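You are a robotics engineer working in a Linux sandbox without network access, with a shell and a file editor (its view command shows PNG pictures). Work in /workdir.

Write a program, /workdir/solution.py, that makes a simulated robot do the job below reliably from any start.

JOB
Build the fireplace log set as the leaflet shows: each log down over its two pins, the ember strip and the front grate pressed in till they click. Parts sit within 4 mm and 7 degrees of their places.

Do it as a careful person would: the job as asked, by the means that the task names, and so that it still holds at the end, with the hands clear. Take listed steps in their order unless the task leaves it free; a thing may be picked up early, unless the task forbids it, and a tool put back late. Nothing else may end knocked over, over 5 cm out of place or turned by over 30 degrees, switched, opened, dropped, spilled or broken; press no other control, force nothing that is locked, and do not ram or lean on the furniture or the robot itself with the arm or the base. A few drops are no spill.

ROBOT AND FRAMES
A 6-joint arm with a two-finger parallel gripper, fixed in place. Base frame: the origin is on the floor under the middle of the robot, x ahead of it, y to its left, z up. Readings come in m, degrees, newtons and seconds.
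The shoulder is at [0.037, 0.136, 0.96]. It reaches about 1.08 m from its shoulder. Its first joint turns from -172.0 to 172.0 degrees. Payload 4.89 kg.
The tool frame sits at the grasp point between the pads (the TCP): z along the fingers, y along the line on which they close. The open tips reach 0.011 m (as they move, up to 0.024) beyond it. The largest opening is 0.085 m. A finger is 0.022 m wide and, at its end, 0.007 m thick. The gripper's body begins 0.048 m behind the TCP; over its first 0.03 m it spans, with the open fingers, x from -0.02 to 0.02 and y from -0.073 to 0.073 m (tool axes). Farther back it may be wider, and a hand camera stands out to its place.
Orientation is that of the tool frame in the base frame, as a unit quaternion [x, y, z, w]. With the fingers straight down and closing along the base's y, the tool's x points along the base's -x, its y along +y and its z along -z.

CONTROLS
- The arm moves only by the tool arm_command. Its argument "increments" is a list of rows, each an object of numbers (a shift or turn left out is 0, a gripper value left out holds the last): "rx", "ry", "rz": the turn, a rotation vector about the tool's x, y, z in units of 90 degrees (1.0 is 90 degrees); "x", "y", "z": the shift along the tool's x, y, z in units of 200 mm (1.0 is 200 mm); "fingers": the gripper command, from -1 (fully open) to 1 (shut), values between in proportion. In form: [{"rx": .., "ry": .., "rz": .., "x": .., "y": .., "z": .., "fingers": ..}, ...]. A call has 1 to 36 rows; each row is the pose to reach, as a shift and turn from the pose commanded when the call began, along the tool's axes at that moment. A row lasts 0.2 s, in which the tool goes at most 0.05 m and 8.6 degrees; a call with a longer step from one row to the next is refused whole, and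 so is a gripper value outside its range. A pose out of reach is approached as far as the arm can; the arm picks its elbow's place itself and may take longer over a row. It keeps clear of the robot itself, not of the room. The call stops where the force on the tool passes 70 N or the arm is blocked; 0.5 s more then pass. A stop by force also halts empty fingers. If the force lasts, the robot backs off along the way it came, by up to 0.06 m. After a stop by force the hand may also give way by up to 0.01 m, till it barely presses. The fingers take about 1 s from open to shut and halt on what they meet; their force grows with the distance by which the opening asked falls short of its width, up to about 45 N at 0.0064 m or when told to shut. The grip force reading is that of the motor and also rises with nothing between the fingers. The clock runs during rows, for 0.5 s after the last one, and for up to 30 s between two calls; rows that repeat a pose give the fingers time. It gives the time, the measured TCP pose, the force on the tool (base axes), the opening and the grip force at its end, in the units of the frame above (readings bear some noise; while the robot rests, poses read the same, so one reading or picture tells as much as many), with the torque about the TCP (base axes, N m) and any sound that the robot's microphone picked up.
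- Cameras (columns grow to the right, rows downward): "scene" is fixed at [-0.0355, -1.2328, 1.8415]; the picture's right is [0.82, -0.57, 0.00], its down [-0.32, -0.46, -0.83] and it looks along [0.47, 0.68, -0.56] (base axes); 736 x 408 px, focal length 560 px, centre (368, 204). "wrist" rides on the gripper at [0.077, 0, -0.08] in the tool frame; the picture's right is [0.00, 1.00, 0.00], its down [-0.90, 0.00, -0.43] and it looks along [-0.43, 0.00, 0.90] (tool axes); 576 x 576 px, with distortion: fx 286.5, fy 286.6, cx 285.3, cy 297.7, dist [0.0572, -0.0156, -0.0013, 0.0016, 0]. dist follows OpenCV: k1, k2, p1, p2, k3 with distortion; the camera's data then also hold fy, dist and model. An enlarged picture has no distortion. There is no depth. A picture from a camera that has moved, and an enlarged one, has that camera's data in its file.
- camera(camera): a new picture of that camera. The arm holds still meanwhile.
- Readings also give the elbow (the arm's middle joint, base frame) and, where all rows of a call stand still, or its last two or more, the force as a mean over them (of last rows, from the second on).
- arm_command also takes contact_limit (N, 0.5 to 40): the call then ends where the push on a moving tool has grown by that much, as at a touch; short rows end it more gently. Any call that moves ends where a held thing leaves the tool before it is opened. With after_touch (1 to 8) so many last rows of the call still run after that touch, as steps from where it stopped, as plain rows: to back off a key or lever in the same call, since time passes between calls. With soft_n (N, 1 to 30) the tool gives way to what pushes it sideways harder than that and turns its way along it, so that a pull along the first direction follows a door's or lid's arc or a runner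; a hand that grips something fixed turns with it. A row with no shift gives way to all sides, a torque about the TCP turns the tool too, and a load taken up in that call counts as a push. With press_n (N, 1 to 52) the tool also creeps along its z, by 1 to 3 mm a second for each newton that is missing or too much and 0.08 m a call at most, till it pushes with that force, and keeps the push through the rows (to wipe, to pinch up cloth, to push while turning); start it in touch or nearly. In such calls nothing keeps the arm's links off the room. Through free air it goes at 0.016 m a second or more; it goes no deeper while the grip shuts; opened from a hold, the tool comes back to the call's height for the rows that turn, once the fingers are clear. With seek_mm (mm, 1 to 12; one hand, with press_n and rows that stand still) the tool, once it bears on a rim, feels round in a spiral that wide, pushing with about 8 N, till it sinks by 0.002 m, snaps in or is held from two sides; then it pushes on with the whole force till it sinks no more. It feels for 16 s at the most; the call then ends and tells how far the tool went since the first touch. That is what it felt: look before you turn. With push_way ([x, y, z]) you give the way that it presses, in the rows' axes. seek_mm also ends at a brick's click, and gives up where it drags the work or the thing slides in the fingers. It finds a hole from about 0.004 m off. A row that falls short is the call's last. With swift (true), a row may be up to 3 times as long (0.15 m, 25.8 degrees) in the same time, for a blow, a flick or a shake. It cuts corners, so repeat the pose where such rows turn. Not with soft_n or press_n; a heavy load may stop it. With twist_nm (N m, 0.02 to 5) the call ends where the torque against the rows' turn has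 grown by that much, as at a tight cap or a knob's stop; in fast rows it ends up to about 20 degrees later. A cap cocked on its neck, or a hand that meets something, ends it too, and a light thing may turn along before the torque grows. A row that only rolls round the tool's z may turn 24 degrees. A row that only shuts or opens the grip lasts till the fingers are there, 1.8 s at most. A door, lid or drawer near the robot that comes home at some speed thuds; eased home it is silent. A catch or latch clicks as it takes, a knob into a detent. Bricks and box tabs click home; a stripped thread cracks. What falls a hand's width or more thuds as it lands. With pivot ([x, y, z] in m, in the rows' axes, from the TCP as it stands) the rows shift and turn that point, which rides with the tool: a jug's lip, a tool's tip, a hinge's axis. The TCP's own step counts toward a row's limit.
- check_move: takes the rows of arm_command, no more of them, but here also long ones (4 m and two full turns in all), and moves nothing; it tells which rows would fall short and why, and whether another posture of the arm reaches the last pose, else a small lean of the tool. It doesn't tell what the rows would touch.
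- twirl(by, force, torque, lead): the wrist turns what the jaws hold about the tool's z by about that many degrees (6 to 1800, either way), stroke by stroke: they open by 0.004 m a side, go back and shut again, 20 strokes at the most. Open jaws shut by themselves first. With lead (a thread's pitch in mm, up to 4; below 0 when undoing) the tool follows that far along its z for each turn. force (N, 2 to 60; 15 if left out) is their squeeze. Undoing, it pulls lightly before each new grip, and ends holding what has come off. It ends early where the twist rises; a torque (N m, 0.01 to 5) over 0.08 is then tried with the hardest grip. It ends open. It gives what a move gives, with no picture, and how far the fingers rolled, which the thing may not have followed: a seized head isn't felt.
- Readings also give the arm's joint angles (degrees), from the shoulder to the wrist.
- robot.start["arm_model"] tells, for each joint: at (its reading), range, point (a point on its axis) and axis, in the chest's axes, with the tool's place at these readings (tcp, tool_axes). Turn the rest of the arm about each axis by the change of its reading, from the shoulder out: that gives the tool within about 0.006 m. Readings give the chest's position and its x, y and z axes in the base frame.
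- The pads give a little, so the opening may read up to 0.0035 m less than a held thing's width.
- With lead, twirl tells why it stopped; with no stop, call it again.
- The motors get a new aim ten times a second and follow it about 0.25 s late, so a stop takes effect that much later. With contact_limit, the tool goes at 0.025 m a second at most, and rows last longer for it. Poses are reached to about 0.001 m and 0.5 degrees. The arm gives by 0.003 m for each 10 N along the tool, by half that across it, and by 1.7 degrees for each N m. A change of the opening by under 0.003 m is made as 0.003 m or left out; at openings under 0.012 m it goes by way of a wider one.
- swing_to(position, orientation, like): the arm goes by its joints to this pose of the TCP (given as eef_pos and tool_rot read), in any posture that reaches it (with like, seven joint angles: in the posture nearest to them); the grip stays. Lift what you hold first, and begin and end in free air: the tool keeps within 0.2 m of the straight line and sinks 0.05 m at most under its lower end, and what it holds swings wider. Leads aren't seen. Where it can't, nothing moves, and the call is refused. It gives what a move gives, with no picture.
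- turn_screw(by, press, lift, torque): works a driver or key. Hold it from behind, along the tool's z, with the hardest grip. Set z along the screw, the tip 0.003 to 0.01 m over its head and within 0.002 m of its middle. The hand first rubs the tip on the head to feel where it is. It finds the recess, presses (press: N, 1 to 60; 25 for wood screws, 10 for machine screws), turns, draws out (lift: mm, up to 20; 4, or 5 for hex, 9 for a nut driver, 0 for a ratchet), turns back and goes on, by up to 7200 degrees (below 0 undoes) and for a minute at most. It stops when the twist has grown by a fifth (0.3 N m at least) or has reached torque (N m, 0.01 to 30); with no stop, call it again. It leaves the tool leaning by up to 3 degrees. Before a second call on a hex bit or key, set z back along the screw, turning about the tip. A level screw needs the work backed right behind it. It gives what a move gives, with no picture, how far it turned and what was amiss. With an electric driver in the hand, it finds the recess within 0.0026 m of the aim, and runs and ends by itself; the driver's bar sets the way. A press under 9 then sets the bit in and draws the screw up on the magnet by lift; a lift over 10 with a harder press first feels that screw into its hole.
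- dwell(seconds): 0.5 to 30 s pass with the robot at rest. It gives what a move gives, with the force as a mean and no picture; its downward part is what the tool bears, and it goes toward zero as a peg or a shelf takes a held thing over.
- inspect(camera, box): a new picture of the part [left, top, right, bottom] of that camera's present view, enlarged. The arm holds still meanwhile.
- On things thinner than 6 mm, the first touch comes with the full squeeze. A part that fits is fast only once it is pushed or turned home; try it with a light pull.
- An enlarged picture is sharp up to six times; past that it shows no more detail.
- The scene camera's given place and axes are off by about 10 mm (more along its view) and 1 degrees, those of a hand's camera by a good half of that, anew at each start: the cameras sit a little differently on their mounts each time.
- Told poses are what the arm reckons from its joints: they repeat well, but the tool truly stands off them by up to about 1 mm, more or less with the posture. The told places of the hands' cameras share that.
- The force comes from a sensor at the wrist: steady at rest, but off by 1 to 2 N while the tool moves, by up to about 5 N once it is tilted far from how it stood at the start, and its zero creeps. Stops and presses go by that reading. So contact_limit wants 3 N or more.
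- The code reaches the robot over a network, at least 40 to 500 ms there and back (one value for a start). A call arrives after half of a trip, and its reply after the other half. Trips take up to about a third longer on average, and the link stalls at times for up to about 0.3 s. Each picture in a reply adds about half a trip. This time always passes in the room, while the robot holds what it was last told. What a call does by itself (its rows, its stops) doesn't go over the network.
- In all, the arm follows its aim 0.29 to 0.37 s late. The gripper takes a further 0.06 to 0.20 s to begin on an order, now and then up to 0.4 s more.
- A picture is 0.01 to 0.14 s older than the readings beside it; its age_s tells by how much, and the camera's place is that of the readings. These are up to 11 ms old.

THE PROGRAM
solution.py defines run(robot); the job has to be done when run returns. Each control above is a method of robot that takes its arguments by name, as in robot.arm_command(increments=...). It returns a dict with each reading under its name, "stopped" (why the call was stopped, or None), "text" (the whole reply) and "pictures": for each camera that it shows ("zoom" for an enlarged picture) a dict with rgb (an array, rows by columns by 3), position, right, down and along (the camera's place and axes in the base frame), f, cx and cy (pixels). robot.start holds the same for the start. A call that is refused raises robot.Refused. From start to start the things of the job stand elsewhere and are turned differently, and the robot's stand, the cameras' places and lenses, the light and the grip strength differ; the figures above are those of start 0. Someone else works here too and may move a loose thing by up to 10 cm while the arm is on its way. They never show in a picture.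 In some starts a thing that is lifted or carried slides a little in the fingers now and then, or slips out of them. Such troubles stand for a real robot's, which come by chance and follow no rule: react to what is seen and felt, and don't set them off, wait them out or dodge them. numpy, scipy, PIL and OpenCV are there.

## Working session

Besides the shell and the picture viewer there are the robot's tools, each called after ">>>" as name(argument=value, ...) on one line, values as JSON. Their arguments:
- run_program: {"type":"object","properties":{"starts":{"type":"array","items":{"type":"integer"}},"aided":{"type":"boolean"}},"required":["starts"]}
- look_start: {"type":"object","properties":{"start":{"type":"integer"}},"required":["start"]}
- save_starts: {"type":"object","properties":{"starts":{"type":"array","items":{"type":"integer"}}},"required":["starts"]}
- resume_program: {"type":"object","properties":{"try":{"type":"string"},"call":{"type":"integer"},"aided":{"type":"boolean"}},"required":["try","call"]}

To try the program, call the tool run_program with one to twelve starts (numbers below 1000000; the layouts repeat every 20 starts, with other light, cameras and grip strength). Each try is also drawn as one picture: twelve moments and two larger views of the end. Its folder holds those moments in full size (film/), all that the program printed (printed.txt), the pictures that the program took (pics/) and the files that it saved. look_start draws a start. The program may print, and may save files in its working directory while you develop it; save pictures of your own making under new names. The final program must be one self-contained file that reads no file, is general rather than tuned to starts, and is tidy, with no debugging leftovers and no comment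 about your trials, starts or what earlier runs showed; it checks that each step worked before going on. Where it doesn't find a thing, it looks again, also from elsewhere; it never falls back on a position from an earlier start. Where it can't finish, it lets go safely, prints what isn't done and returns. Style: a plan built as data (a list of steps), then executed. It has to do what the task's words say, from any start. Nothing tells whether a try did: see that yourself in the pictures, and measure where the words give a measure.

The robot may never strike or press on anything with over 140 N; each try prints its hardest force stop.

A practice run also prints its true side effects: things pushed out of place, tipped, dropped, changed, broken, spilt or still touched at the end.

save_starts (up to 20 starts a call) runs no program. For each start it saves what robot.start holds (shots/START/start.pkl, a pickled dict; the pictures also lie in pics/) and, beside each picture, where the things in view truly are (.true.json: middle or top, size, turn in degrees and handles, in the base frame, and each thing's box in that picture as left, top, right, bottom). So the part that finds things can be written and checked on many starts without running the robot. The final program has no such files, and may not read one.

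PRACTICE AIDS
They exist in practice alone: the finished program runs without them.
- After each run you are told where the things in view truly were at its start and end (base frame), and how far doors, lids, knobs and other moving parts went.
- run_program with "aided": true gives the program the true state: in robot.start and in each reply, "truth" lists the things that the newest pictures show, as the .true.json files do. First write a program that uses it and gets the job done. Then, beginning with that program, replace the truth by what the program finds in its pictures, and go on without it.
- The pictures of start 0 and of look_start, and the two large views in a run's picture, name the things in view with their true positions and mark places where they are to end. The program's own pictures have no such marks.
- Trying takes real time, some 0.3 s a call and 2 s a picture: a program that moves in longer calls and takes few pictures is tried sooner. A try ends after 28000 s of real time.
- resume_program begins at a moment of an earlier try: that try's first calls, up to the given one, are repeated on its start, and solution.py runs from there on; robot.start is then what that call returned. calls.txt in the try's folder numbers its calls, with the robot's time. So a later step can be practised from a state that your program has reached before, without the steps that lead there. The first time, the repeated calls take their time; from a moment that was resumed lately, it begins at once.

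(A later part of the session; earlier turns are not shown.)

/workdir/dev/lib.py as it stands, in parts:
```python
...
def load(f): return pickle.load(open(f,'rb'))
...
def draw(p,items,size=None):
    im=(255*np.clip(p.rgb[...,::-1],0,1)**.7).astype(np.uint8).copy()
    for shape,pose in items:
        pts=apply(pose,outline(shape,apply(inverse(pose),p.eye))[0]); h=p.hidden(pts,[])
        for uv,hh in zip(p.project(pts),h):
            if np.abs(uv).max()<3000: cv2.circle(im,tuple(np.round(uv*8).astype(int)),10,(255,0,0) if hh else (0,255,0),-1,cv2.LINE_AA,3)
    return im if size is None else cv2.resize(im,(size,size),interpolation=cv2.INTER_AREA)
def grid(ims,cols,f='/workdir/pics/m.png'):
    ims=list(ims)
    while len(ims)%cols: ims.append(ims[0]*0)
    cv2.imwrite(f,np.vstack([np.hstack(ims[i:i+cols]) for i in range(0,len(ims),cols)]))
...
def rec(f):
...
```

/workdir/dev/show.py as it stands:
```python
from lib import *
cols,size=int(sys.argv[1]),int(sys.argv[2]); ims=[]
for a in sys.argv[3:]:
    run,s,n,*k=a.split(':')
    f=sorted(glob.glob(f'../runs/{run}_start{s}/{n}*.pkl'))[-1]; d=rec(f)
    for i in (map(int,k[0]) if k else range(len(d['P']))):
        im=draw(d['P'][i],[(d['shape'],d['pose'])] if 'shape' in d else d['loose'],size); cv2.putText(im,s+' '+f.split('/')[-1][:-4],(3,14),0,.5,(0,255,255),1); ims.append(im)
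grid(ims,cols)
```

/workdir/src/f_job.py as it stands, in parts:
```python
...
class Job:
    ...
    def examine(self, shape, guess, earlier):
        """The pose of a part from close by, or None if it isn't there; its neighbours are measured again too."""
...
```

```bash
cd /workdir && for s in 101 108 109 114 111 117 110 116; do echo "== $s"; grep -E "examine|>>|call|lay|shove|feel|left" runs/028_start$s/dev.txt | grep -vE "snap|left -|is built" | sed -E 's/ +/ /g; s/\[ /[/g; s/; the commanded.*//' | cut -c1-125 | awk -v s=$s '(s>111&&s!=114||s==110||s==111){ if(/purpose|slipped/){p=1} if(p&&/examine/){print; p=0} else if(!/examine|left/||/>>/) print; next} NR<=5' | grep -v purpose | head -24; done
```

```text
== 101
35 64s examine ember strip 1.92 [0.2 -122.6 -10. ] h0.0 p-0.0 r0.0 | err [-0.3 1. -0.8] -0.4 tilt 0
58 109s examine ember strip 1.80 [2.4 10.5 -4. ] h0.0 p-0.0 r-180.0 | err [2.8 -2.1 -13.7] -0.3 tilt 131
>> ember strip: there is no way to grip it
70 132s examine ember strip 1.74 [-3.9 10.3 -4. ] h0.0 p-0.0 r-180.0 | err [2.7 4.3 -13.7] -0.3 tilt 131
== 108
35 67s examine ember strip 1.90 [0.3 -122. -10. ] h-0.0 p-0.0 r-0.0 | err [0.1 0.1 -0.5] -0.6 tilt 0
58 117s examine ember strip 1.80 [0.4 9.9 3.7] h0.0 p0.2 r-144.6 | err [-0.3 0. -5.2] -0.5 tilt 54
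>> ember strip: there is no way to grip it
70 143s examine ember strip 1.80 [0.2 9.9 3.7] h0.0 p0.2 r-144.9 | err [-0.4 0.2 -5.2] -0.5 tilt 54
== 109
35 64s examine ember strip 1.86 [-0.2 -121.9 -10. ] h0.0 p-0.0 r0.0 | err [-0.1 0.5 -0.6] 0.5 tilt 0
 call 47 85.9 ['heard: thud']
58 110s examine ember strip 1.87 [-0.5 -89. -10. ] h-0.5 p-0.0 r0.0 | err [-0.3 -0.1 -0.6] -0.1 tilt 0
>> ember strip: there is no way to grip it
== 114
35 67s examine ember strip 1.89 [0. -122.1 -10. ] h-0.0 p-0.0 r-0.0 | err [-0.1 0.6 0.4] -0.2 tilt 0
58 115s examine ember strip 1.66 [5.9 -48.2 -4. ] h-1.2 p-0.0 r180.0 | err [0.6 -4.9 -19.6] -0.4 tilt 0
>> ember strip: there is no way to grip it
70 139s examine ember strip 1.66 [-0.3 -48.2 -4. ] h-1.3 p-0.0 r180.0 | err [0.7 1.3 -19.6] -0.5 tilt 0
== 111
58 130s examine ember strip 1.80 [-0.3 -93.3 -10. ] h-0.6 p-0.0 r90.0 | err [-0.5 0.9 -0.6] -0.1 tilt 90
58 130s shove ember strip 0.00 [106.7 -94.4 -10. ] h-0.6 p-0.0 r90.0 
90 216s lay ember strip 0.00 [100.2 -132. -6.5] h-179.8 p0.0 r28.0 
95 feel 12.3 F [-0.4 -0.3 0. ] tool [112.8 -146.7 13.8] h-179.7 p-0.1 r-39.9 w 28.3
133 feel 4.8 F [0.3 -0.1 1.2] tool [0.3 10. 42.6] h0.0 p-0.0 r0.0 w 0.0
>> ember strip: the arm doesn't reach there
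179 422s examine back log 1.42 [-316.1 8.7 0.1] h87.4 p-0.0 r-0.8 | err [-0.5 -0.5 -0.4] -0.2 tilt 0
>> back log: there is no way to grip it
>> back log: there is no way to grip it
>> back log: there is no way to grip it
>> back log: there is no way to grip it
>> back log: there is no way to grip it
== 117
58 107s examine ember strip 1.66 [1.7 9.4 5.7] h0.0 p-0.1 r-140.8 | err [0.2 -1.3 -3.7] -0.2 tilt 55
>> ember strip: there is no way to grip it
>> ember strip: there is no way to grip it
92 175s lay ember strip 0.00 [-20. -120. -6.8] h-0.0 p0.0 r114.0 
96 feel 14.1 F [1.1 0.6 0.8] tool [-19.7 -112.3 13.5] h-0.0 p-0.0 r-20.8 w 29.3
120 231s lay ember strip 0.00 [80. -130. -6.6] h-0.0 p0.0 r-26.0 
124 feel 12.7 F [-0.4 -0.3 0.7] tool [80.5 -146.4 14.1] h-0.4 p-0.2 r42.4 w 27.9
162 feel 5.5 F [0.4 0.6 1.2] tool [0.2 10.3 43.3] h0.1 p-0.2 r-0.0 w 0.0
204 392s examine back log 1.65 [-257.4 12.8 40.5] h67.2 p0.2 r-0.1 | err [0.5 0.3 -0.6] -0.0 tilt 0
 call 251 483.9 ['heard: thud']
267 512s examine front log 0.72 [-268.1 -30.6 2. ] h119.9 p0.0 r90.0 | err [43.5 9.1 0.9] 34.7 tilt 0
 call 321 609.1 ['heard: thud']
332 629s examine front log 1.62 [-220.1 -68.6 0.2] h74.2 p0.0 r0.5 | err [-0.3 0.7 -1. ] -0.0 tilt 0
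390 736s examine birch log 1.55 [21.6 20.4 54.3] h61.8 p0.0 r0.7 | err [0.6 0.4 -0.8] -0.4 tilt 0
 call 434 811.1 ['heard: thud']
445 828s examine charred log 1.79 [237.5 -25.1 -7. ] h75.5 p0.0 r-1.2 | err [-0.4 0. -2.1] 0.3 tilt 180
501 924s examine front grate 1.45 [137.5 -114.7 -11.1] h13.4 p0.0 r98.0 | err [-0.1 -0.4 -0.6] 0.2 tilt 98
512 947s lay front grate 0.00 [120. -130. -12.2] h180.0 p-0.0 r0.0 
517 feel 13.8 F [0.2 0.2 0.2] tool [120.5 -151.6 17.7] h90.4 p-48.4 r-0.5 w 6.0
565 feel 6.9 F [1.2 0.5 1.2] tool [-14.8 -63.2 59.2] h90.0 p-0.1 r-0.2 w 0.0
== 110
>> ember strip: it slipped out of the fingers
60 124s examine ember strip 1.91 [-88. -99.9 -10. ] h-0.1 p0.0 r-0.0 | err [0.4 0.5 0.8] 0.3 tilt 0
83 177s examine ember strip 1.88 [-94.5 -94.8 -10. ] h3.4 p0.0 r-0.0 | err [0.4 0. 0.8] -0.1 tilt 0
107 feel 4.2 F [0.9 -0.2 2.1] tool [0.4 10.2 42. ] h-0.0 p0.2 r-0.0 w 0.0
145 314s examine back log 0.43 [-556. 105.6 -83.5] h91.0 p14.5 r90.2 | err [43.2 51. -72.7] 14.4 tilt 180
>> left front log: it slipped out of the fingers
217 476s examine front log 1.70 [-254.8 80.1 -0. ] h87.5 p0.0 r0.0 | err [-0. -0.4 0.8] -0.1 tilt 0
240 526s examine front log 1.44 [-221.4 87.1 2.1] h60.9 p0.0 r-44.9 | err [0.3 -0.7 1.9] -0.7 tilt 133
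250 548s lay front log 0.00 [-220. 70. 1.7] h45.0 p0.0 r-12.0 
254 feel 12.9 F [-0.1 -0.9 0.5] tool [-213.4 64.1 16.4] h45.1 p0.0 r32.9 w 42.5
 call 315 687.0 ['heard: thud']
331 717s examine front log 0.74 [-283.3 -60.4 -0.1] h74.3 p0.1 r15.9 | err [6.3 21. -0.3] -0.3 tilt 47
354 767s lay front log 0.00 [-260. -80. 1.8] h90.0 p0.0 r-12.0 
358 feel 11.5 F [0.4 0.1 1. ] tool [-250.1 -80.2 15.1] h89.9 p0.0 r34.9 w 42.5
430 925s examine birch log 1.47 [261.8 11.9 -6.3] h82.8 p0.0 r0.3 | err [-0.3 0.5 0.6] 0.2 tilt 0
486 1036s examine charred log 1.89 [94.5 18.4 53.5] h62.8 p0.1 r0.2 | err [-0.1 -0.2 0.4] 0.3 tilt 0
540 1137s examine front grate 1.48 [215.6 -40.5 -12.2] h53.4 p0.0 r-0.0 | err [-0. 0.3 0.2] -0.2 tilt 0
574 feel 5.6 F [-0.3 -0.9 1.4] tool [-14.7 -63.1 57.9] h90.1 p0.3 r-0.1 w 0.0
== 116
 call 47 88.6 ['heard: thud']
58 112s examine ember strip 1.80 [-0.6 -108. -10. ] h-0.6 p0.0 r-0.0 | err [0.3 -0.6 0.1] -0.3 tilt 0
82 feel 4.7 F [-0.5 0.1 0.6] tool [0.5 9.7 42.5] h-0.0 p0.0 r0.2 w 0.0
121 234s examine back log 1.52 [-325.8 8.3 0.3] h85.0 p0.0 r-0.4 | err [0.6 -0.8 0.4] 0.4 tilt 0
 call 168 331.4 ['heard: thud']
179 353s examine front log 1.61 [-243.9 -47.3 2.4] h64.0 p0.1 r84.0 | err [0.5 -1. -0.5] 0.3 tilt 90
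189 371s lay front log 0.00 [-240. -70. 2.4] h45.0 p0.0 r46.0 
193 feel 12.3 F [1.1 0.4 -1.3] tool [-247.5 -62.2 16.2] h44.7 p-0.1 r-37.9 w 40.0
217 428s lay front log 0.00 [-240. -90. 1.3] h45.0 p0.0 r8.0 
221 feel 13.0 F [1.5 0.9 1. ] tool [-247. -82.7 17. ] h45.0 p-0.2 r-33.8 w 42.0
293 580s examine front log 1.23 [-193.1 61.5 2.3] h81.2 p0.0 r-52.5 | err [4.6 -1.2 1.4] -0.5 tilt 47
>> right front log: it was moved
321 630s lay front log 0.00 [-240. 20. 2.] h90.0 p0.0 r-14.0 
325 feel 12.1 F [-1. 1.3 1.1] tool [-229.2 19.8 16.1] h90.0 p-0.1 r36.6 w 42.0
397 778s examine birch log 1.56 [24.5 18.1 53.8] h60.9 p0.0 r0.9 | err [0.5 0. -0. ] 0.2 tilt 0
 call 441 856.2 ['heard: thud']
452 874s examine charred log 1.85 [221.3 -9. -6.6] h64.5 p0.0 r0.0 | err [0.6 0.1 -0.4] -0.2 tilt 0
508 972s examine front grate 1.47 [108.2 -111.5 -11.1] h12.3 p0.0 r98.0 | err [0.4 -0.3 0.6] -0.4 tilt 98
519 996s lay front grate 0.00 [100. -130. -12.3] h180.0 p-0.0 r0.0 
524 feel 12.4 F [-1.6 -0.7 -0.6] tool [100.1 -151.4 16. ] h90.3 p-48.3 r-0.0 w 6.0
572 feel 6.4 F [-0.3 0.7 0.3] tool [-15. -62.7 58.7] h90.0 p0.1 r-0.1 w 0.0
```

```bash
cd /workdir && grep -B7 -A3 "doesn't reach" runs/028_start111/dev.txt | sed -E 's/ +/ /g' | cut -c1-170; grep -A6 -E "^(139|261|325) survey" runs/028_start11[07]/dev.txt | grep -E "survey|examine" | sed -E 's/ +/ /g' | cut -c12-210; cd dev; python3 show.py 3 380 028:114:058 028:108:058 028:117:267
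```

```text
135 left -1.7 F [ 0.2 -0.8 8.5] T [-6.1 9.9 1. ] 
136 left -1.7 F [-0.6 -2.5 12.5] T [-15.1 5.8 -3. ] 
137 left -1.7 F [ 0.6 -1.5 15.7] T [-11.2 15.9 -2. ] 
138 left -1.6 F [ 0.1 -2.5 19.8] T [-11.1 11.9 -4. ] 
139 left -1.6 F [-0.2 -3.4 24.1] T [-18.2 13.8 -1. ] 
 call 140 332.6 ['heard: snap']
140 left -0.2 F [-1.6 -6.9 26.2] T [-22.2 13.7 -3. ] 
>> ember strip: the arm doesn't reach there
150 353s bed log bed 0.65 [ 0.2 0.3 -0. ] h0.0 p0.0 r-0.0 
150 survey charred 286,-31 r-3 ; front l -265,-78 r-1 ; front l -255,77 r-0 ; front g 355,-1 r-0 ; back lo -351,-3 r3 ; birch l 215,28 r-1
156 369s examine back log 1.52 [-350.3 -3.1 -0.1] h90.2 p-0.0 r0.4 | err [ 0.1 -0.2 -0.6] 0.5 tilt 0
art110/dev.txt:139 survey back lo -561,101 r24 ; charred 285,-29 r1 ; front l -255,80 r-1 ; front l -271,-74 r-1 ; front g 355,1 r-0 ; birch l 215,31 r0
art110/dev.txt-145 314s examine back log 0.43 [-556. 105.6 -83.5] h91.0 p14.5 r90.2 | err [ 43.2 51. -72.7] 14.4 tilt 180
art110/dev.txt-151 survey charred 285,-30 r1 ; front l -270,-74 r-1 ; front l -255,91 r90 ; front g 355,0 r-0 ; back lo -498,62 r90 ; birch l 215,31 r2
art110/dev.txt-157 345s examine back log 1.52 [-505. 61.7 -11. ] h76.0 p0.2 r-0.0 | err [-0.3 -0.4 -0.2] -0.5 tilt 180
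```

View /workdir/pics/m.png

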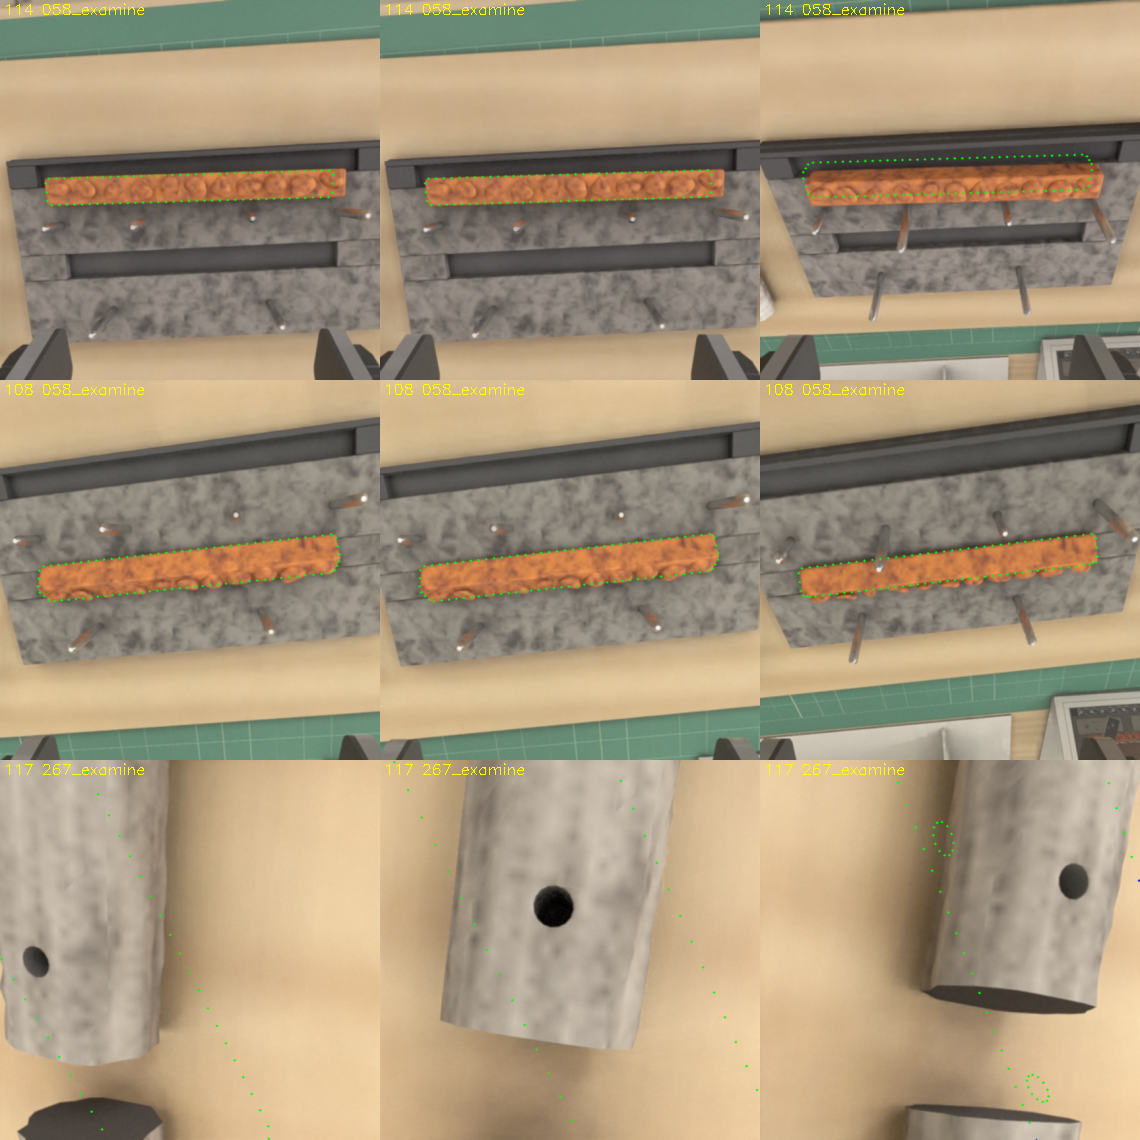

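```bash
cd /workdir/dev; ls ../runs/028_start110/*examine* ../runs/028_start117/*examine* | xargs -n1 basename | tr '\n' ' '; python3 - <<'E'
from lib import *
ims=[]
for s,n in ((110,'*'),(117,'*')):
    fs=[f for f in sorted(glob.glob(f'../runs/028_start{s}/*grasp.pkl')) if load(f)['name']==('back log' if s==110 else 'charred log')]
    for f in fs[:2]:
        d=rec(f); t=[t['tilt'] for t in d['P'][0].raw['truth'] if t['name']==d['name']]; im=draw(d['P'][0],[],420); cv2.putText(im,f'{s} tilt {t}',(3,14),0,.5,(0,255,255),1); ims.append(im)
    fs=[f for f in sorted(glob.glob(f'../runs/028_start{s}/*examine.pkl')) if load(f)['name']==('back log' if s==110 else 'charred log')]
    for f in (fs[0],fs[-1]):
        d=rec(f); t=[t['tilt'] for t in d['P'][1].raw['truth'] if t['name']==d['name']]; im=draw(d['P'][1],[],420); cv2.putText(im,f'{s} tilt {t}',(3,14),0,.5,(0,255,255),1); ims.append(im)
grid(ims,4)
E
```

```text
035_examine.pkl 060_examine.pkl 083_examine.pkl 122_examine.pkl 145_examine.pkl 157_examine.pkl 192_examine.pkl 217_examine.pkl 240_examine.pkl 268_examine.pkl 303_examine.pkl 331_examine.pkl 344_examine.pkl 372_examine.pkl 407_examine.pkl 430_examine.pkl 463_examine.pkl 486_examine.pkl 517_examine.pkl 540_examine.pkl 035_examine.pkl 058_examine.pkl 070_examine.pkl 082_examine.pkl 110_examine.pkl 138_examine.pkl 181_examine.pkl 204_examine.pkl 239_examine.pkl 267_examine.pkl 274_examine.pkl 309_examine.pkl 332_examine.pkl 367_examine.pkl 390_examine.pkl 422_examine.pkl 445_examine.pkl 478_examine.pkl 501_examine.pkl 531_examine.pkl 
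```

View /workdir/pics/m.png

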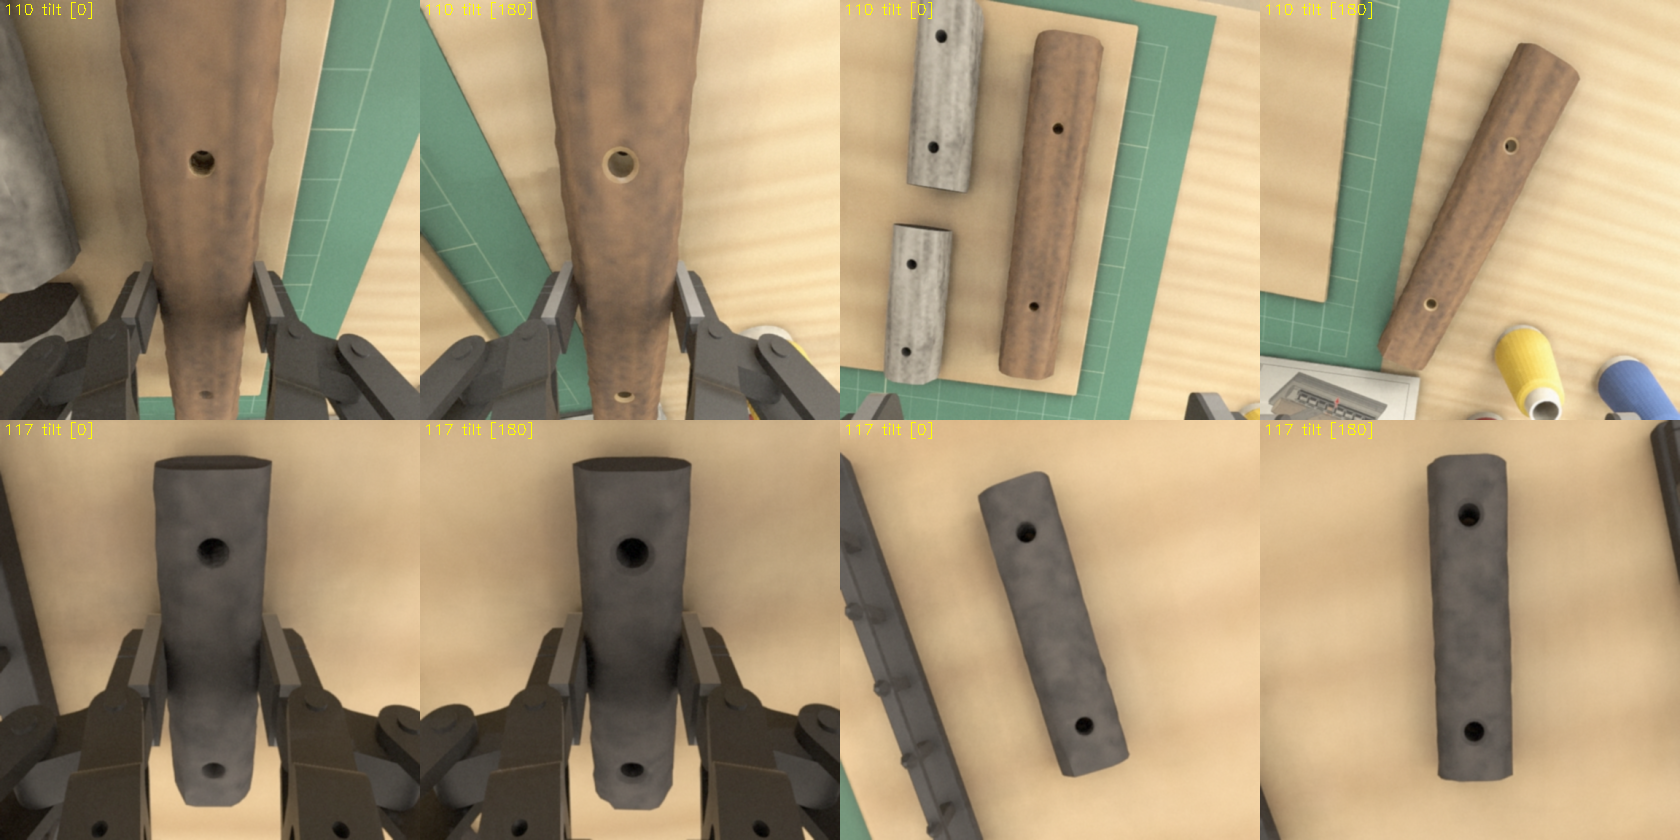

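```bash
cd /workdir; wc -l src/*.py; cat src/a_geometry.py
```

```text
  250 src/a_geometry.py
  217 src/b_vision.py
  235 src/c_search.py
  119 src/d_arm.py
  227 src/e_plan.py
  428 src/f_job.py
 1476 total
"""Builds the fireplace log set: ember strip, five logs and front grate on the log bed.

The hand camera is calibrated on the bed, and every part is found by fitting its shape to
pictures. The job is the list PLAN; each step looks, acts, checks and tries again if needed.
Poses are 4 x 4 matrices in metres and angles are in degrees. Shapes are written in mm. A part's
x runs along its length and its z points up when it is built in. The bed's frame lies in the
middle of its top, with y toward the back.
"""
import copy
import itertools
from dataclasses import dataclass
from functools import lru_cache

import cv2
import numpy as np
from scipy.optimize import least_squares, minimize
from scipy.spatial import ConvexHull, cKDTree
from scipy.spatial.distance import cdist
from scipy.spatial.transform import Rotation

MM = 0.001


# ---------------------------------------------------------------- poses and solids

def shift(x=0.0, y=0.0, z=0.0):
    pose = np.eye(4)
    pose[:3, 3] = x, y, z
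    return pose


def turn(x=0.0, y=0.0, z=0.0):
    """A pure turn, given as a rotation vector."""
    pose = np.eye(4)
    pose[:3, :3] = cv2.Rodrigues(np.radians([x, y, z]))[0]
    return pose


def inverse(pose):
    return np.linalg.inv(pose)


def apply(pose, points):
    return np.asarray(points) @ pose[:3, :3].T + pose[:3, 3]


def unit(vectors):
    return vectors / np.maximum(np.linalg.norm(vectors, axis=-1, keepdims=True), 1e-12)


def rotation_vector(pose):
    return Rotation.from_matrix(pose[:3, :3]).as_rotvec(degrees=True)


def wrap(angle, period=360.0):
    return (angle + period / 2) % period - period / 2


def heading(pose):
    return np.degrees(np.arctan2(pose[1, 0], pose[0, 0]))


def pitch(pose):
    return np.degrees(np.arcsin(np.clip(-pose[2, 0], -1, 1)))


def roll(pose):
    return np.degrees(np.arctan2(pose[2, 1], pose[2, 2]))


def level(pose):
    """The pose without its pitch and roll."""
    return shift(*pose[:3, 3]) @ turn(z=heading(pose))


def distance(a, b):
    return np.linalg.norm(a[:3, 3] - b[:3, 3])


class Solid:
    """The convex hull of some corners, given in mm."""

    def __init__(self, corners):
        self.corners = np.asarray(corners, float) * MM
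        hull = ConvexHull(self.corners)
        self.planes, face = np.unique(hull.equations.round(6), axis=0, return_inverse=True)
        face = face.ravel()
        self.triangles = self.corners[hull.simplices]
        self.edges = np.array([(*np.delete(hull.simplices[i], k), face[i], face[j])
                               for i, row in enumerate(hull.neighbors) for k, j in enumerate(row)
                               if i < j and face[i] != face[j]])

    def gap(self, points):
        """How far outside each point is, at the least; below zero inside."""
        return (points @ self.planes[:, :3].T + self.planes[:, 3]).max(axis=1)

    def entry(self, eye, rays):
        """Where each ray from the eye enters, in units of its length; infinite if it misses."""
        slope = rays @ self.planes[:, :3].T
        slope[np.abs(slope) < 1e-12] = 1e-12
        crossing = -(self.planes[:, :3] @ eye + self.planes[:, 3]) / slope
        near = np.where(slope < 0, crossing, -np.inf).max(axis=1)
        far = np.where(slope > 0, crossing, np.inf).min(axis=1)
        return np.where((near < far) & (near > 0), near, np.inf)

    def rim(self, eye):
        """The edges that bound the solid as seen from the eye, as pairs of corners."""
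        facing = self.planes[:, :3] @ eye + self.planes[:, 3] > 0
        return self.corners[self.edges[facing[self.edges[:, 2]] != facing[self.edges[:, 3]], :2]]


def box(xs, ys, zs):
    return Solid(list(itertools.product(xs, ys, zs)))


def around(middle, half):
    return middle - half, middle + half


def ring(radius, count):
    angles = (np.arange(count) + 0.5) * 2 * np.pi / count
    return radius * np.stack([np.cos(angles), np.sin(angles)], axis=1)


def skin(solids, spacing=4 * MM):
    """Points all over the surfaces of the solids."""
    points = []
    for a, b, c in np.concatenate([solid.triangles for solid in solids]):
        count = int(max(np.linalg.norm(b - a), np.linalg.norm(c - a)) / spacing * 2) + 2
        u, v = np.mgrid[0:1:count * 1j, 0:1:count * 1j].reshape(2, -1, 1)
        points.append((a + u * (b - a) + v * (c - a))[(u + v <= 1.0001).ravel()])
    points = np.concatenate(points)
    return points[np.unique(np.round(points / spacing), axis=0, return_index=True)[1]]


# ---------------------------------------------------------------- the parts

class Shape:
    """A kind of part: its solids, its size, its colour and the ways in which it can lie.

    colour holds the ranges of its tone, warmth and greenness, taken against the wood of the board.
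    rolls are those at which it is looked for. tips says, for each roll at which it rests, from which
    rolls it tips there when it is let go.
    marks are the outlines of its slots or holes, and lumps are solids with no definite outline.
    """

    def __init__(self, solids, size, colour, tips=None, rolls=(0,), marks=(), holes=(), lumps=()):
        self.solids, self.bulk = solids, [*solids, *lumps]
        self.length, self.width, self.height = np.array(size) * MM
        self.colour, self.tips, self.rolls = colour, tips, rolls
        self.marks = [np.array(mark) * MM for mark in marks]
        self.holes = np.array(holes) * MM
        self.corners = np.concatenate([solid.corners for solid in self.bulk])
        self.skin = skin(self.bulk)

    def lowest(self, pose):
        return apply(pose, self.corners)[:, 2].min()

    def set_on(self, pose, ground):
        return shift(z=ground - self.lowest(pose)) @ pose


ORANGE = (-1.8, 0.3), (0.42, 3.0), (-1, 0.12)
BROWN = (-1.4, -0.12), (-0.07, 0.4), (-1, -0.015)
WHITE = (0.08, 1.0), (-0.7, -0.16), (-1, 0.09)
LIGHT_GREY = (-0.55, 0.15), (-0.7, -0.16), (-1, 0.09)
GREY = (-1.8, -0.05), (-0.7, -0.16), (-1, 0.09)
BLACK = (-2.4, -0.55), (-0.7, -0.1), (-1, 0.09)

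HOLE_RADIUS = 4.3
PINS = [(-110, -24, 60), (-40, -24, 33), (40, -24, 60), (110, -24, 33), (-55, 48, 60), (75, 48, 60)]
POST_PITCH = 29.75
BED_HEIGHT = 20 * MM
BOARD_SIZE = np.array([0.8, 0.31])
BOARD_POINTS = np.mgrid[-0.39:0.39:0.008, -0.15:0.15:0.008, 0:1].reshape(3, -1).T


def log_shape(length, width, height, spacing, colour):
    limit = np.arcsin(height / width)
    side = [(width / 2 * np.cos(a), width / 2 * np.sin(a)) for a in np.linspace(-limit, limit, 6)]
    solid = Solid([(x, way * y, z) for x in around(0, length / 2) for way in (-1, 1) for y, z in side])
    holes = [(x, 0, height / 2) for x in around(0, spacing / 2)]
    marks = [np.c_[ring(HOLE_RADIUS, 12), np.zeros(12)] + hole for hole in holes]
    return Shape([solid], (length, width, height), colour, {0: range(0, 92, 2)}, marks=marks, holes=holes)


def bed_shape():
    solids = [box(around(0, 147), around(0, 75), (-10, 0)), box(around(0, 150), around(0, 78), (-20, -10))]
    solids += [Solid([(x + u, y + v, z) for u, v in ring(3.7, 6) for z in (0, top)]) for x, y, top in PINS]
    slots = [[(-x, y - half, 0), (x, y - half, 0), (x, y + half, 0), (-x, y + half, 0)]
             for x, y, half in ((110.5, 10, 10.5), (125.5, -63, 8.5))]
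    return Shape(solids, (300, 156, 20), GREY, marks=slots)


def strip_shape():
    bar = box(around(0, 110), around(0, 10), around(0, 10))
    lumps = Solid([(x, way * y, z) for x in around(0, 108) for way in (-1, 1) for y, z in ((7, 10), (6.2, 13), (2.5, 16))])
    tips = {0: range(0, 32, 2), 90: range(90, 124, 4), 141: range(141, 160, 4)}
    return Shape([bar], (220, 20, 20), ORANGE, tips, rolls=(0, 141, -141, 180), lumps=[lumps])


def grate_shape():
    solids = [box(around(0, 125), around(0, 7.9), around(0, 7.75)), box(around(0, 125), around(0, 3), (28.25, 32.75))]
    for x in np.arange(-4, 5) * POST_PITCH:
        solids.append(box(around(x, 3), around(0, 2.75), (7.75, 28.25)))
        solids.append(Solid([(x + u * size, v * size, z) for u, v in ring(1, 6)
                             for size, z in ((3, 32.75), (3.5, 35.5), (1, 43))]))
    return Shape(solids, (250, 16, 15.5), BLACK, {0: range(0, 13, 3), 98: [98]}, rolls=(0, 98, -98))


BED = bed_shape()
STRIP = strip_shape()
GRATE = grate_shape()
BACK_LOG = log_shape(250, 48, 40, 130, BROWN)
FRONT_LOG = log_shape(124, 45, 40, 70, LIGHT_GREY)
BIRCH_LOG = log_shape(135, 33, 28, 90.6, WHITE)
CHARRED_LOG = log_shape(120, 31, 27, 80.1, BLACK)


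# ---------------------------------------------------------------- the hand

DOWN = turn(y=180)
FULL_OPENING = 0.085
FINGER_HALF_WIDTH = 11 * MM
CAMERA_AXES = turn(y=-25.46) @ turn(z=90)
CAMERA_PLACE = shift(0.077, 0, -0.08)


def tip_reach(opening):
    """How far the fingertips stand out beyond the TCP."""
    link = 0.0571
    return 0.024 - link + np.sqrt(link ** 2 - (opening / 2 - 0.005) ** 2)


@lru_cache(maxsize=None)
def hand_solids(opening_mm):
    """The fingers, their links, the gripper's body and the camera, in the tool frame."""
    pad, tip = opening_mm / 2, tip_reach(opening_mm * MM) / MM
    finger = [(11, pad, tip), (11, pad + 7, tip), (11, pad, tip - 37), (11, pad + 13, tip - 37)]
    knuckle = [(14, pad + 5, tip - 36), (14, pad + 13, tip - 36), (20, pad + 31, tip - 46),
               (20, pad + 31, tip - 57), (20, 66, -85), (20, 8, -85), (20, 8, -60)]
    solids = [Solid([(front * x, side * y, z) for x, y, z in corners for front in (-1, 1)])
              for corners in (finger, knuckle) for side in (-1, 1)]
    solids.append(Solid([(x, y, z) for x, y in ring(41, 12) for z in (-240, -95)]
                        + [(x, y, -56) for x in (-16, 16) for y in (-22, 22)]))
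    return solids, solids + [box((38, 100), (-20, 20), (-125, -76)), box((-60, -36), (-20, 20), (-125, -80))]


def hand_corners(opening):
    return np.concatenate([solid.corners for solid in hand_solids(round(opening / MM))[1]])
```

```bash
cd /workdir; cat src/b_vision.py
```

```text
# ---------------------------------------------------------------- pictures

def plateau(values, low, high, soft):
    return np.clip(0.5 + np.minimum(values - low, high - values) / (2 * soft), 0, 1)


def colour_terms(colour):
    """Log brightness, warmth and greenness."""
    red, green, blue = np.moveaxis(np.log(colour + 0.02), -1, 0)
    return (red + green + blue) / 3, red - blue, green - (red + blue) / 2


def likeness(shape, colour):
    """From 0 to 1, how well colours taken against the wood suit this kind of part."""
    return np.prod([plateau(term, *span, soft)
                    for term, span, soft in zip(colour_terms(colour), shape.colour, (0.12, 0.07, 0.03))], axis=0)


def sample(image, pixels):
    flat = pixels.reshape(-1, 2).astype(np.float32)
    padded = np.resize(flat, (len(flat) // 1024 + 1, 1024, 2))
    values = cv2.remap(image, padded[..., 0], padded[..., 1], cv2.INTER_LINEAR, borderMode=cv2.BORDER_REPLICATE)
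    return values.reshape(-1, *image.shape[2:])[:len(flat)].reshape(*pixels.shape[:-1], *image.shape[2:])


class Mount:
    """How the hand camera truly sits, against its told place; shared by all pictures."""

    def __init__(self):
        self.error = np.eye(4)
        self.wood = np.array([0.75, 0.62, 0.46], np.float32)


class Picture:
    """An undistorted picture of the hand camera."""

    def __init__(self, data, position, opening, mount):
        axes = np.eye(4)
        axes[:3, :3] = Rotation.from_matrix(np.array([data["right"], data["down"], data["along"]]).T).as_matrix()
        self.tool = shift(*position) @ axes @ inverse(CAMERA_AXES)
        self.told = self.tool @ CAMERA_PLACE @ CAMERA_AXES
        self.mount = mount
        self.focal = data["f"]
        self.centre = np.array([data["cx"], data["cy"]]) - 0.5
        self.hand = hand_solids(round(opening / MM))[0]
        self.rgb = cv2.GaussianBlur(np.asarray(data["rgb"], np.float32) / 255, (0, 0), 0.8)
        self.size = np.array(self.rgb.shape[1::-1])
        self.colour, self.likenesses = self.rgb / mount.wood, {}

    @property
    def pose(self):
        return self.told @ self.mount.error

    @property
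    def eye(self):
        return self.pose[:3, 3]

    def project(self, points):
        seen = apply(inverse(self.pose), points)
        return seen[..., :2] / np.maximum(seen[..., 2:], 1e-3) * self.focal + self.centre

    def within(self, pixels, border=1):
        return ((pixels > border) & (pixels < self.size - 1 - border)).all(axis=-1)

    def balance(self, points):
        """Takes the colours against the wood that shows at these points of the board."""
        pixels = self.project(points)
        colours = sample(self.rgb, pixels[self.within(pixels)])
        tone, warmth, green = colour_terms(colours)
        woody = (warmth > 0.2) & (warmth < 0.75) & (green > -0.005) & (green < 0.13) & (tone > -1.0)
        if woody.sum() > 40:
            bright = woody & (tone >= np.percentile(tone[woody], 30))
            self.mount.wood = np.median(colours[bright], axis=0)
            self.colour, self.likenesses = self.rgb / self.mount.wood, {}

    def likeness(self, shape):
        if shape not in self.likenesses:
            self.likenesses[shape] = likeness(shape, self.colour).astype(np.float32)
        return self.likenesses[shape]

    def changes(self, before, shape):
        """This picture, with the part's colour counted only where an earlier one from the same place differs."""
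        pixels = np.stack(np.meshgrid(*map(np.arange, self.size)), axis=-1)
        points = apply(self.pose, 0.4 * np.dstack([(pixels - self.centre) / self.focal, np.ones(pixels.shape[:2])]))
        old, new = np.log(sample(before.colour, before.project(points)) + 0.05), np.log(self.colour + 0.05)
        change = np.maximum(new - cv2.dilate(old, None), cv2.erode(old, None) - new).max(axis=2)
        picture = copy.copy(self)
        picture.likenesses = {shape: self.likeness(shape) * np.clip((change - 0.04) / 0.08, 0, 1)}
        return picture

    def mask(self, solids, pose, grow=0):
        """The pixels that these solids cover."""
        image = np.zeros(self.rgb.shape[:2], np.uint8)
        for solid in solids:
            pixels = np.clip(self.project(apply(pose, solid.corners)), -2e4, 2e4)
            cv2.fillConvexPoly(image, cv2.convexHull(np.round(pixels * 8).astype(np.int32)), 1, shift=3)
        if grow:
            image = cv2.dilate(image, np.ones((2 * grow + 1, 2 * grow + 1), np.uint8))
        return image.astype(bool)

    def covered(self, others):
        """The pixels that the hand and the other bodies cover."""
        masks = [self.mask(shape.bulk, pose, 2) for shape, pose in others]
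        return np.any([self.mask(self.hand, self.tool, 2), *masks], axis=0)

    def hidden(self, points, others):
        """Which points lie outside the picture, or behind the hand or one of the other bodies."""
        hidden = ~self.within(self.project(points))
        for solids, pose in [(self.hand, self.tool), *((shape.bulk, at) for shape, at in others)]:
            back = inverse(pose)
            eye = apply(back, self.eye)
            rays = apply(back, points) - eye
            for solid in solids:
                hidden |= solid.entry(eye, rays) < 0.995
        return hidden


# ---------------------------------------------------------------- fitting shapes to pictures

def spread(segments, spacing):
    """Evenly spaced points on line segments, with the stretch that each stands for."""
    points, stretches = [], []
    for a, b in segments:
        count = max(1, round(np.linalg.norm(b - a) / spacing))
        points.append(a + (np.arange(count)[:, None] + 0.5) / count * (b - a))
        stretches.append(np.tile((b - a) / count, (count, 1)))
    return np.concatenate(points), np.concatenate(stretches)


def outline(shape, eye):
    """Points on the shape's silhouette and marks: place, stretch, outward way, and which are marks."""
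    def samples(segments, middle):
        points, stretches = spread(segments, 6 * MM)
        outward = unit(np.cross(stretches, points - eye))
        outward *= np.sign(((points - middle) * outward).sum(axis=1, keepdims=True))
        return np.stack([points, stretches, outward])

    rims = np.concatenate([samples(solid.rim(eye), solid.corners.mean(axis=0)) for solid in shape.solids], axis=1)
    beside = rims[0] + 0.6 * MM * rims[2] - eye
    rims = rims[:, np.all([np.isinf(solid.entry(eye, beside)) for solid in shape.solids], axis=0)]
    marks = [samples(zip(mark, np.roll(mark, 1, axis=0)), mark.mean(axis=0))
             for mark in shape.marks if unit(eye - mark.mean(axis=0))[2] > 0.25]
    points, stretches, outward = np.concatenate([rims, *marks], axis=1)
    return points, stretches, outward, np.arange(len(points)) >= rims.shape[1]


def find_edges(shape, pose, picture, others, span):
    """Looks across the outline, up to span either way, for the part's edges in the picture.

    Gives the outline's points, the planes through the camera in which their edges lie, and weights.
    """
    points, stretches, outward, marked = outline(shape, apply(inverse(pose), picture.eye))
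    places, stretches, outward = apply(pose, points), stretches @ pose[:3, :3].T, outward @ pose[:3, :3].T
    seen = ~picture.hidden(places, [*others, (shape, pose)] if shape is BED else others)
    for way in (-1, 1):
        seen &= ~picture.hidden(places + way * (span / 2 + MM) * outward, [])
    points, places, stretches, outward, marked = (a[seen] for a in (points, places, stretches, outward, marked))
    step = span / 8
    across = np.arange(-12, 13) * step
    probes = (places[:, None, None] + across[:, None, None] * outward[:, None, None]
              + np.linspace(-0.4, 0.4, 5)[:, None] * stretches[:, None, None])
    profile = sample(picture.colour, picture.project(probes)).mean(axis=2)
    change = profile[:, 4:-2] - profile[:, 2:-4]
    contrast = np.sqrt(change.mean(axis=2) ** 2 + 4 * (change[..., 0] - change[..., 2]) ** 2)
    contrast /= profile.mean(axis=(1, 2))[:, None] + 0.15
    like = likeness(shape, profile)
    inner, outer = (like[:, :-6] + like[:, 1:-5]) / 2, (like[:, 6:] + like[:, 5:-1]) / 2
    trust = np.where(marked[:, None], np.where(change.mean(axis=2) > 0, 1.0, 0.3), 0.25 + 0.75 * inner * (1 - 0.7 * outer))
    merit = trust * contrast / (contrast + 0.15) * np.exp(-0.5 * (across[3:-3] / span) ** 2)
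    peaks = (contrast[:, 1:-1] >= contrast[:, :-2]) & (contrast[:, 1:-1] >= contrast[:, 2:])
    best = np.argmax(merit[:, 1:-1] * peaks, axis=1) + 1
    rows = np.arange(len(points))
    before, peak, after = (contrast[rows, best + k] for k in (-1, 0, 1))
    offset = across[best + 3] + step * np.clip(0.5 * (after - before) / np.maximum(2 * peak - before - after, 1e-6), -1, 1)
    planes = unit(np.cross(stretches, places + offset[:, None] * outward - picture.eye)) @ picture.pose[:3, :3]
    weights = merit[rows, best] * peaks[rows, best - 1] * np.sqrt(np.linalg.norm(stretches, axis=1) / (6 * MM))
    return points, planes, weights * np.where(marked & bool(len(shape.holes)), 3.0, 1.0)


def nudged(pose, change):
    """The pose after a shift (mm) and a turn (degrees) along its own level axes."""
    frame = level(pose)
    return frame @ shift(*change[:3] * MM) @ turn(*change[3:6]) @ inverse(frame) @ pose


def fit(shape, start, pictures, others, slack, spans=(6, 4, 2.5, 1.5), calibrate=False):
    """Fits the pose to the edges in the pictures; slack says how freely each of its terms may go.

    Gives the pose and the share of the outline that lies on an edge. With calibrate, the camera's
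    mount is fitted as well.
    """
    mount, first_error = pictures[0].mount, pictures[0].mount.error
    slack = np.array([*slack, *((10, 10, 10, 1, 1, 1) if calibrate else ())], float)
    change, support = np.zeros(len(slack)), 0.0

    def error_for(terms):
        return first_error @ shift(*terms[6:9] * MM) @ turn(*terms[9:]) if calibrate else first_error

    for span in spans:
        found = [find_edges(shape, nudged(start, change), picture, others, span * MM) for picture in pictures]
        weights = np.concatenate([edges[2] for edges in found])
        if len(weights) < 10:
            return start, 0.0

        def misses(terms):
            pose, error = nudged(start, terms), error_for(terms)
            return np.concatenate([(apply(inverse(picture.told @ error) @ pose, points) * planes).sum(axis=1)
                                   for picture, (points, planes, _) in zip(pictures, found)]) / MM

        for width in (span, span / 2, span / 3):
            pull = weights / np.sqrt(1 + (misses(change) / width) ** 2) ** 2
            change = least_squares(lambda terms: np.r_[misses(terms) * pull, terms / slack], change, method="lm").x
        mount.error = error_for(change)
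        support = np.mean((np.abs(misses(change)) < 1.0) * np.minimum(weights / 0.3, 1))
    return nudged(start, change), support
```

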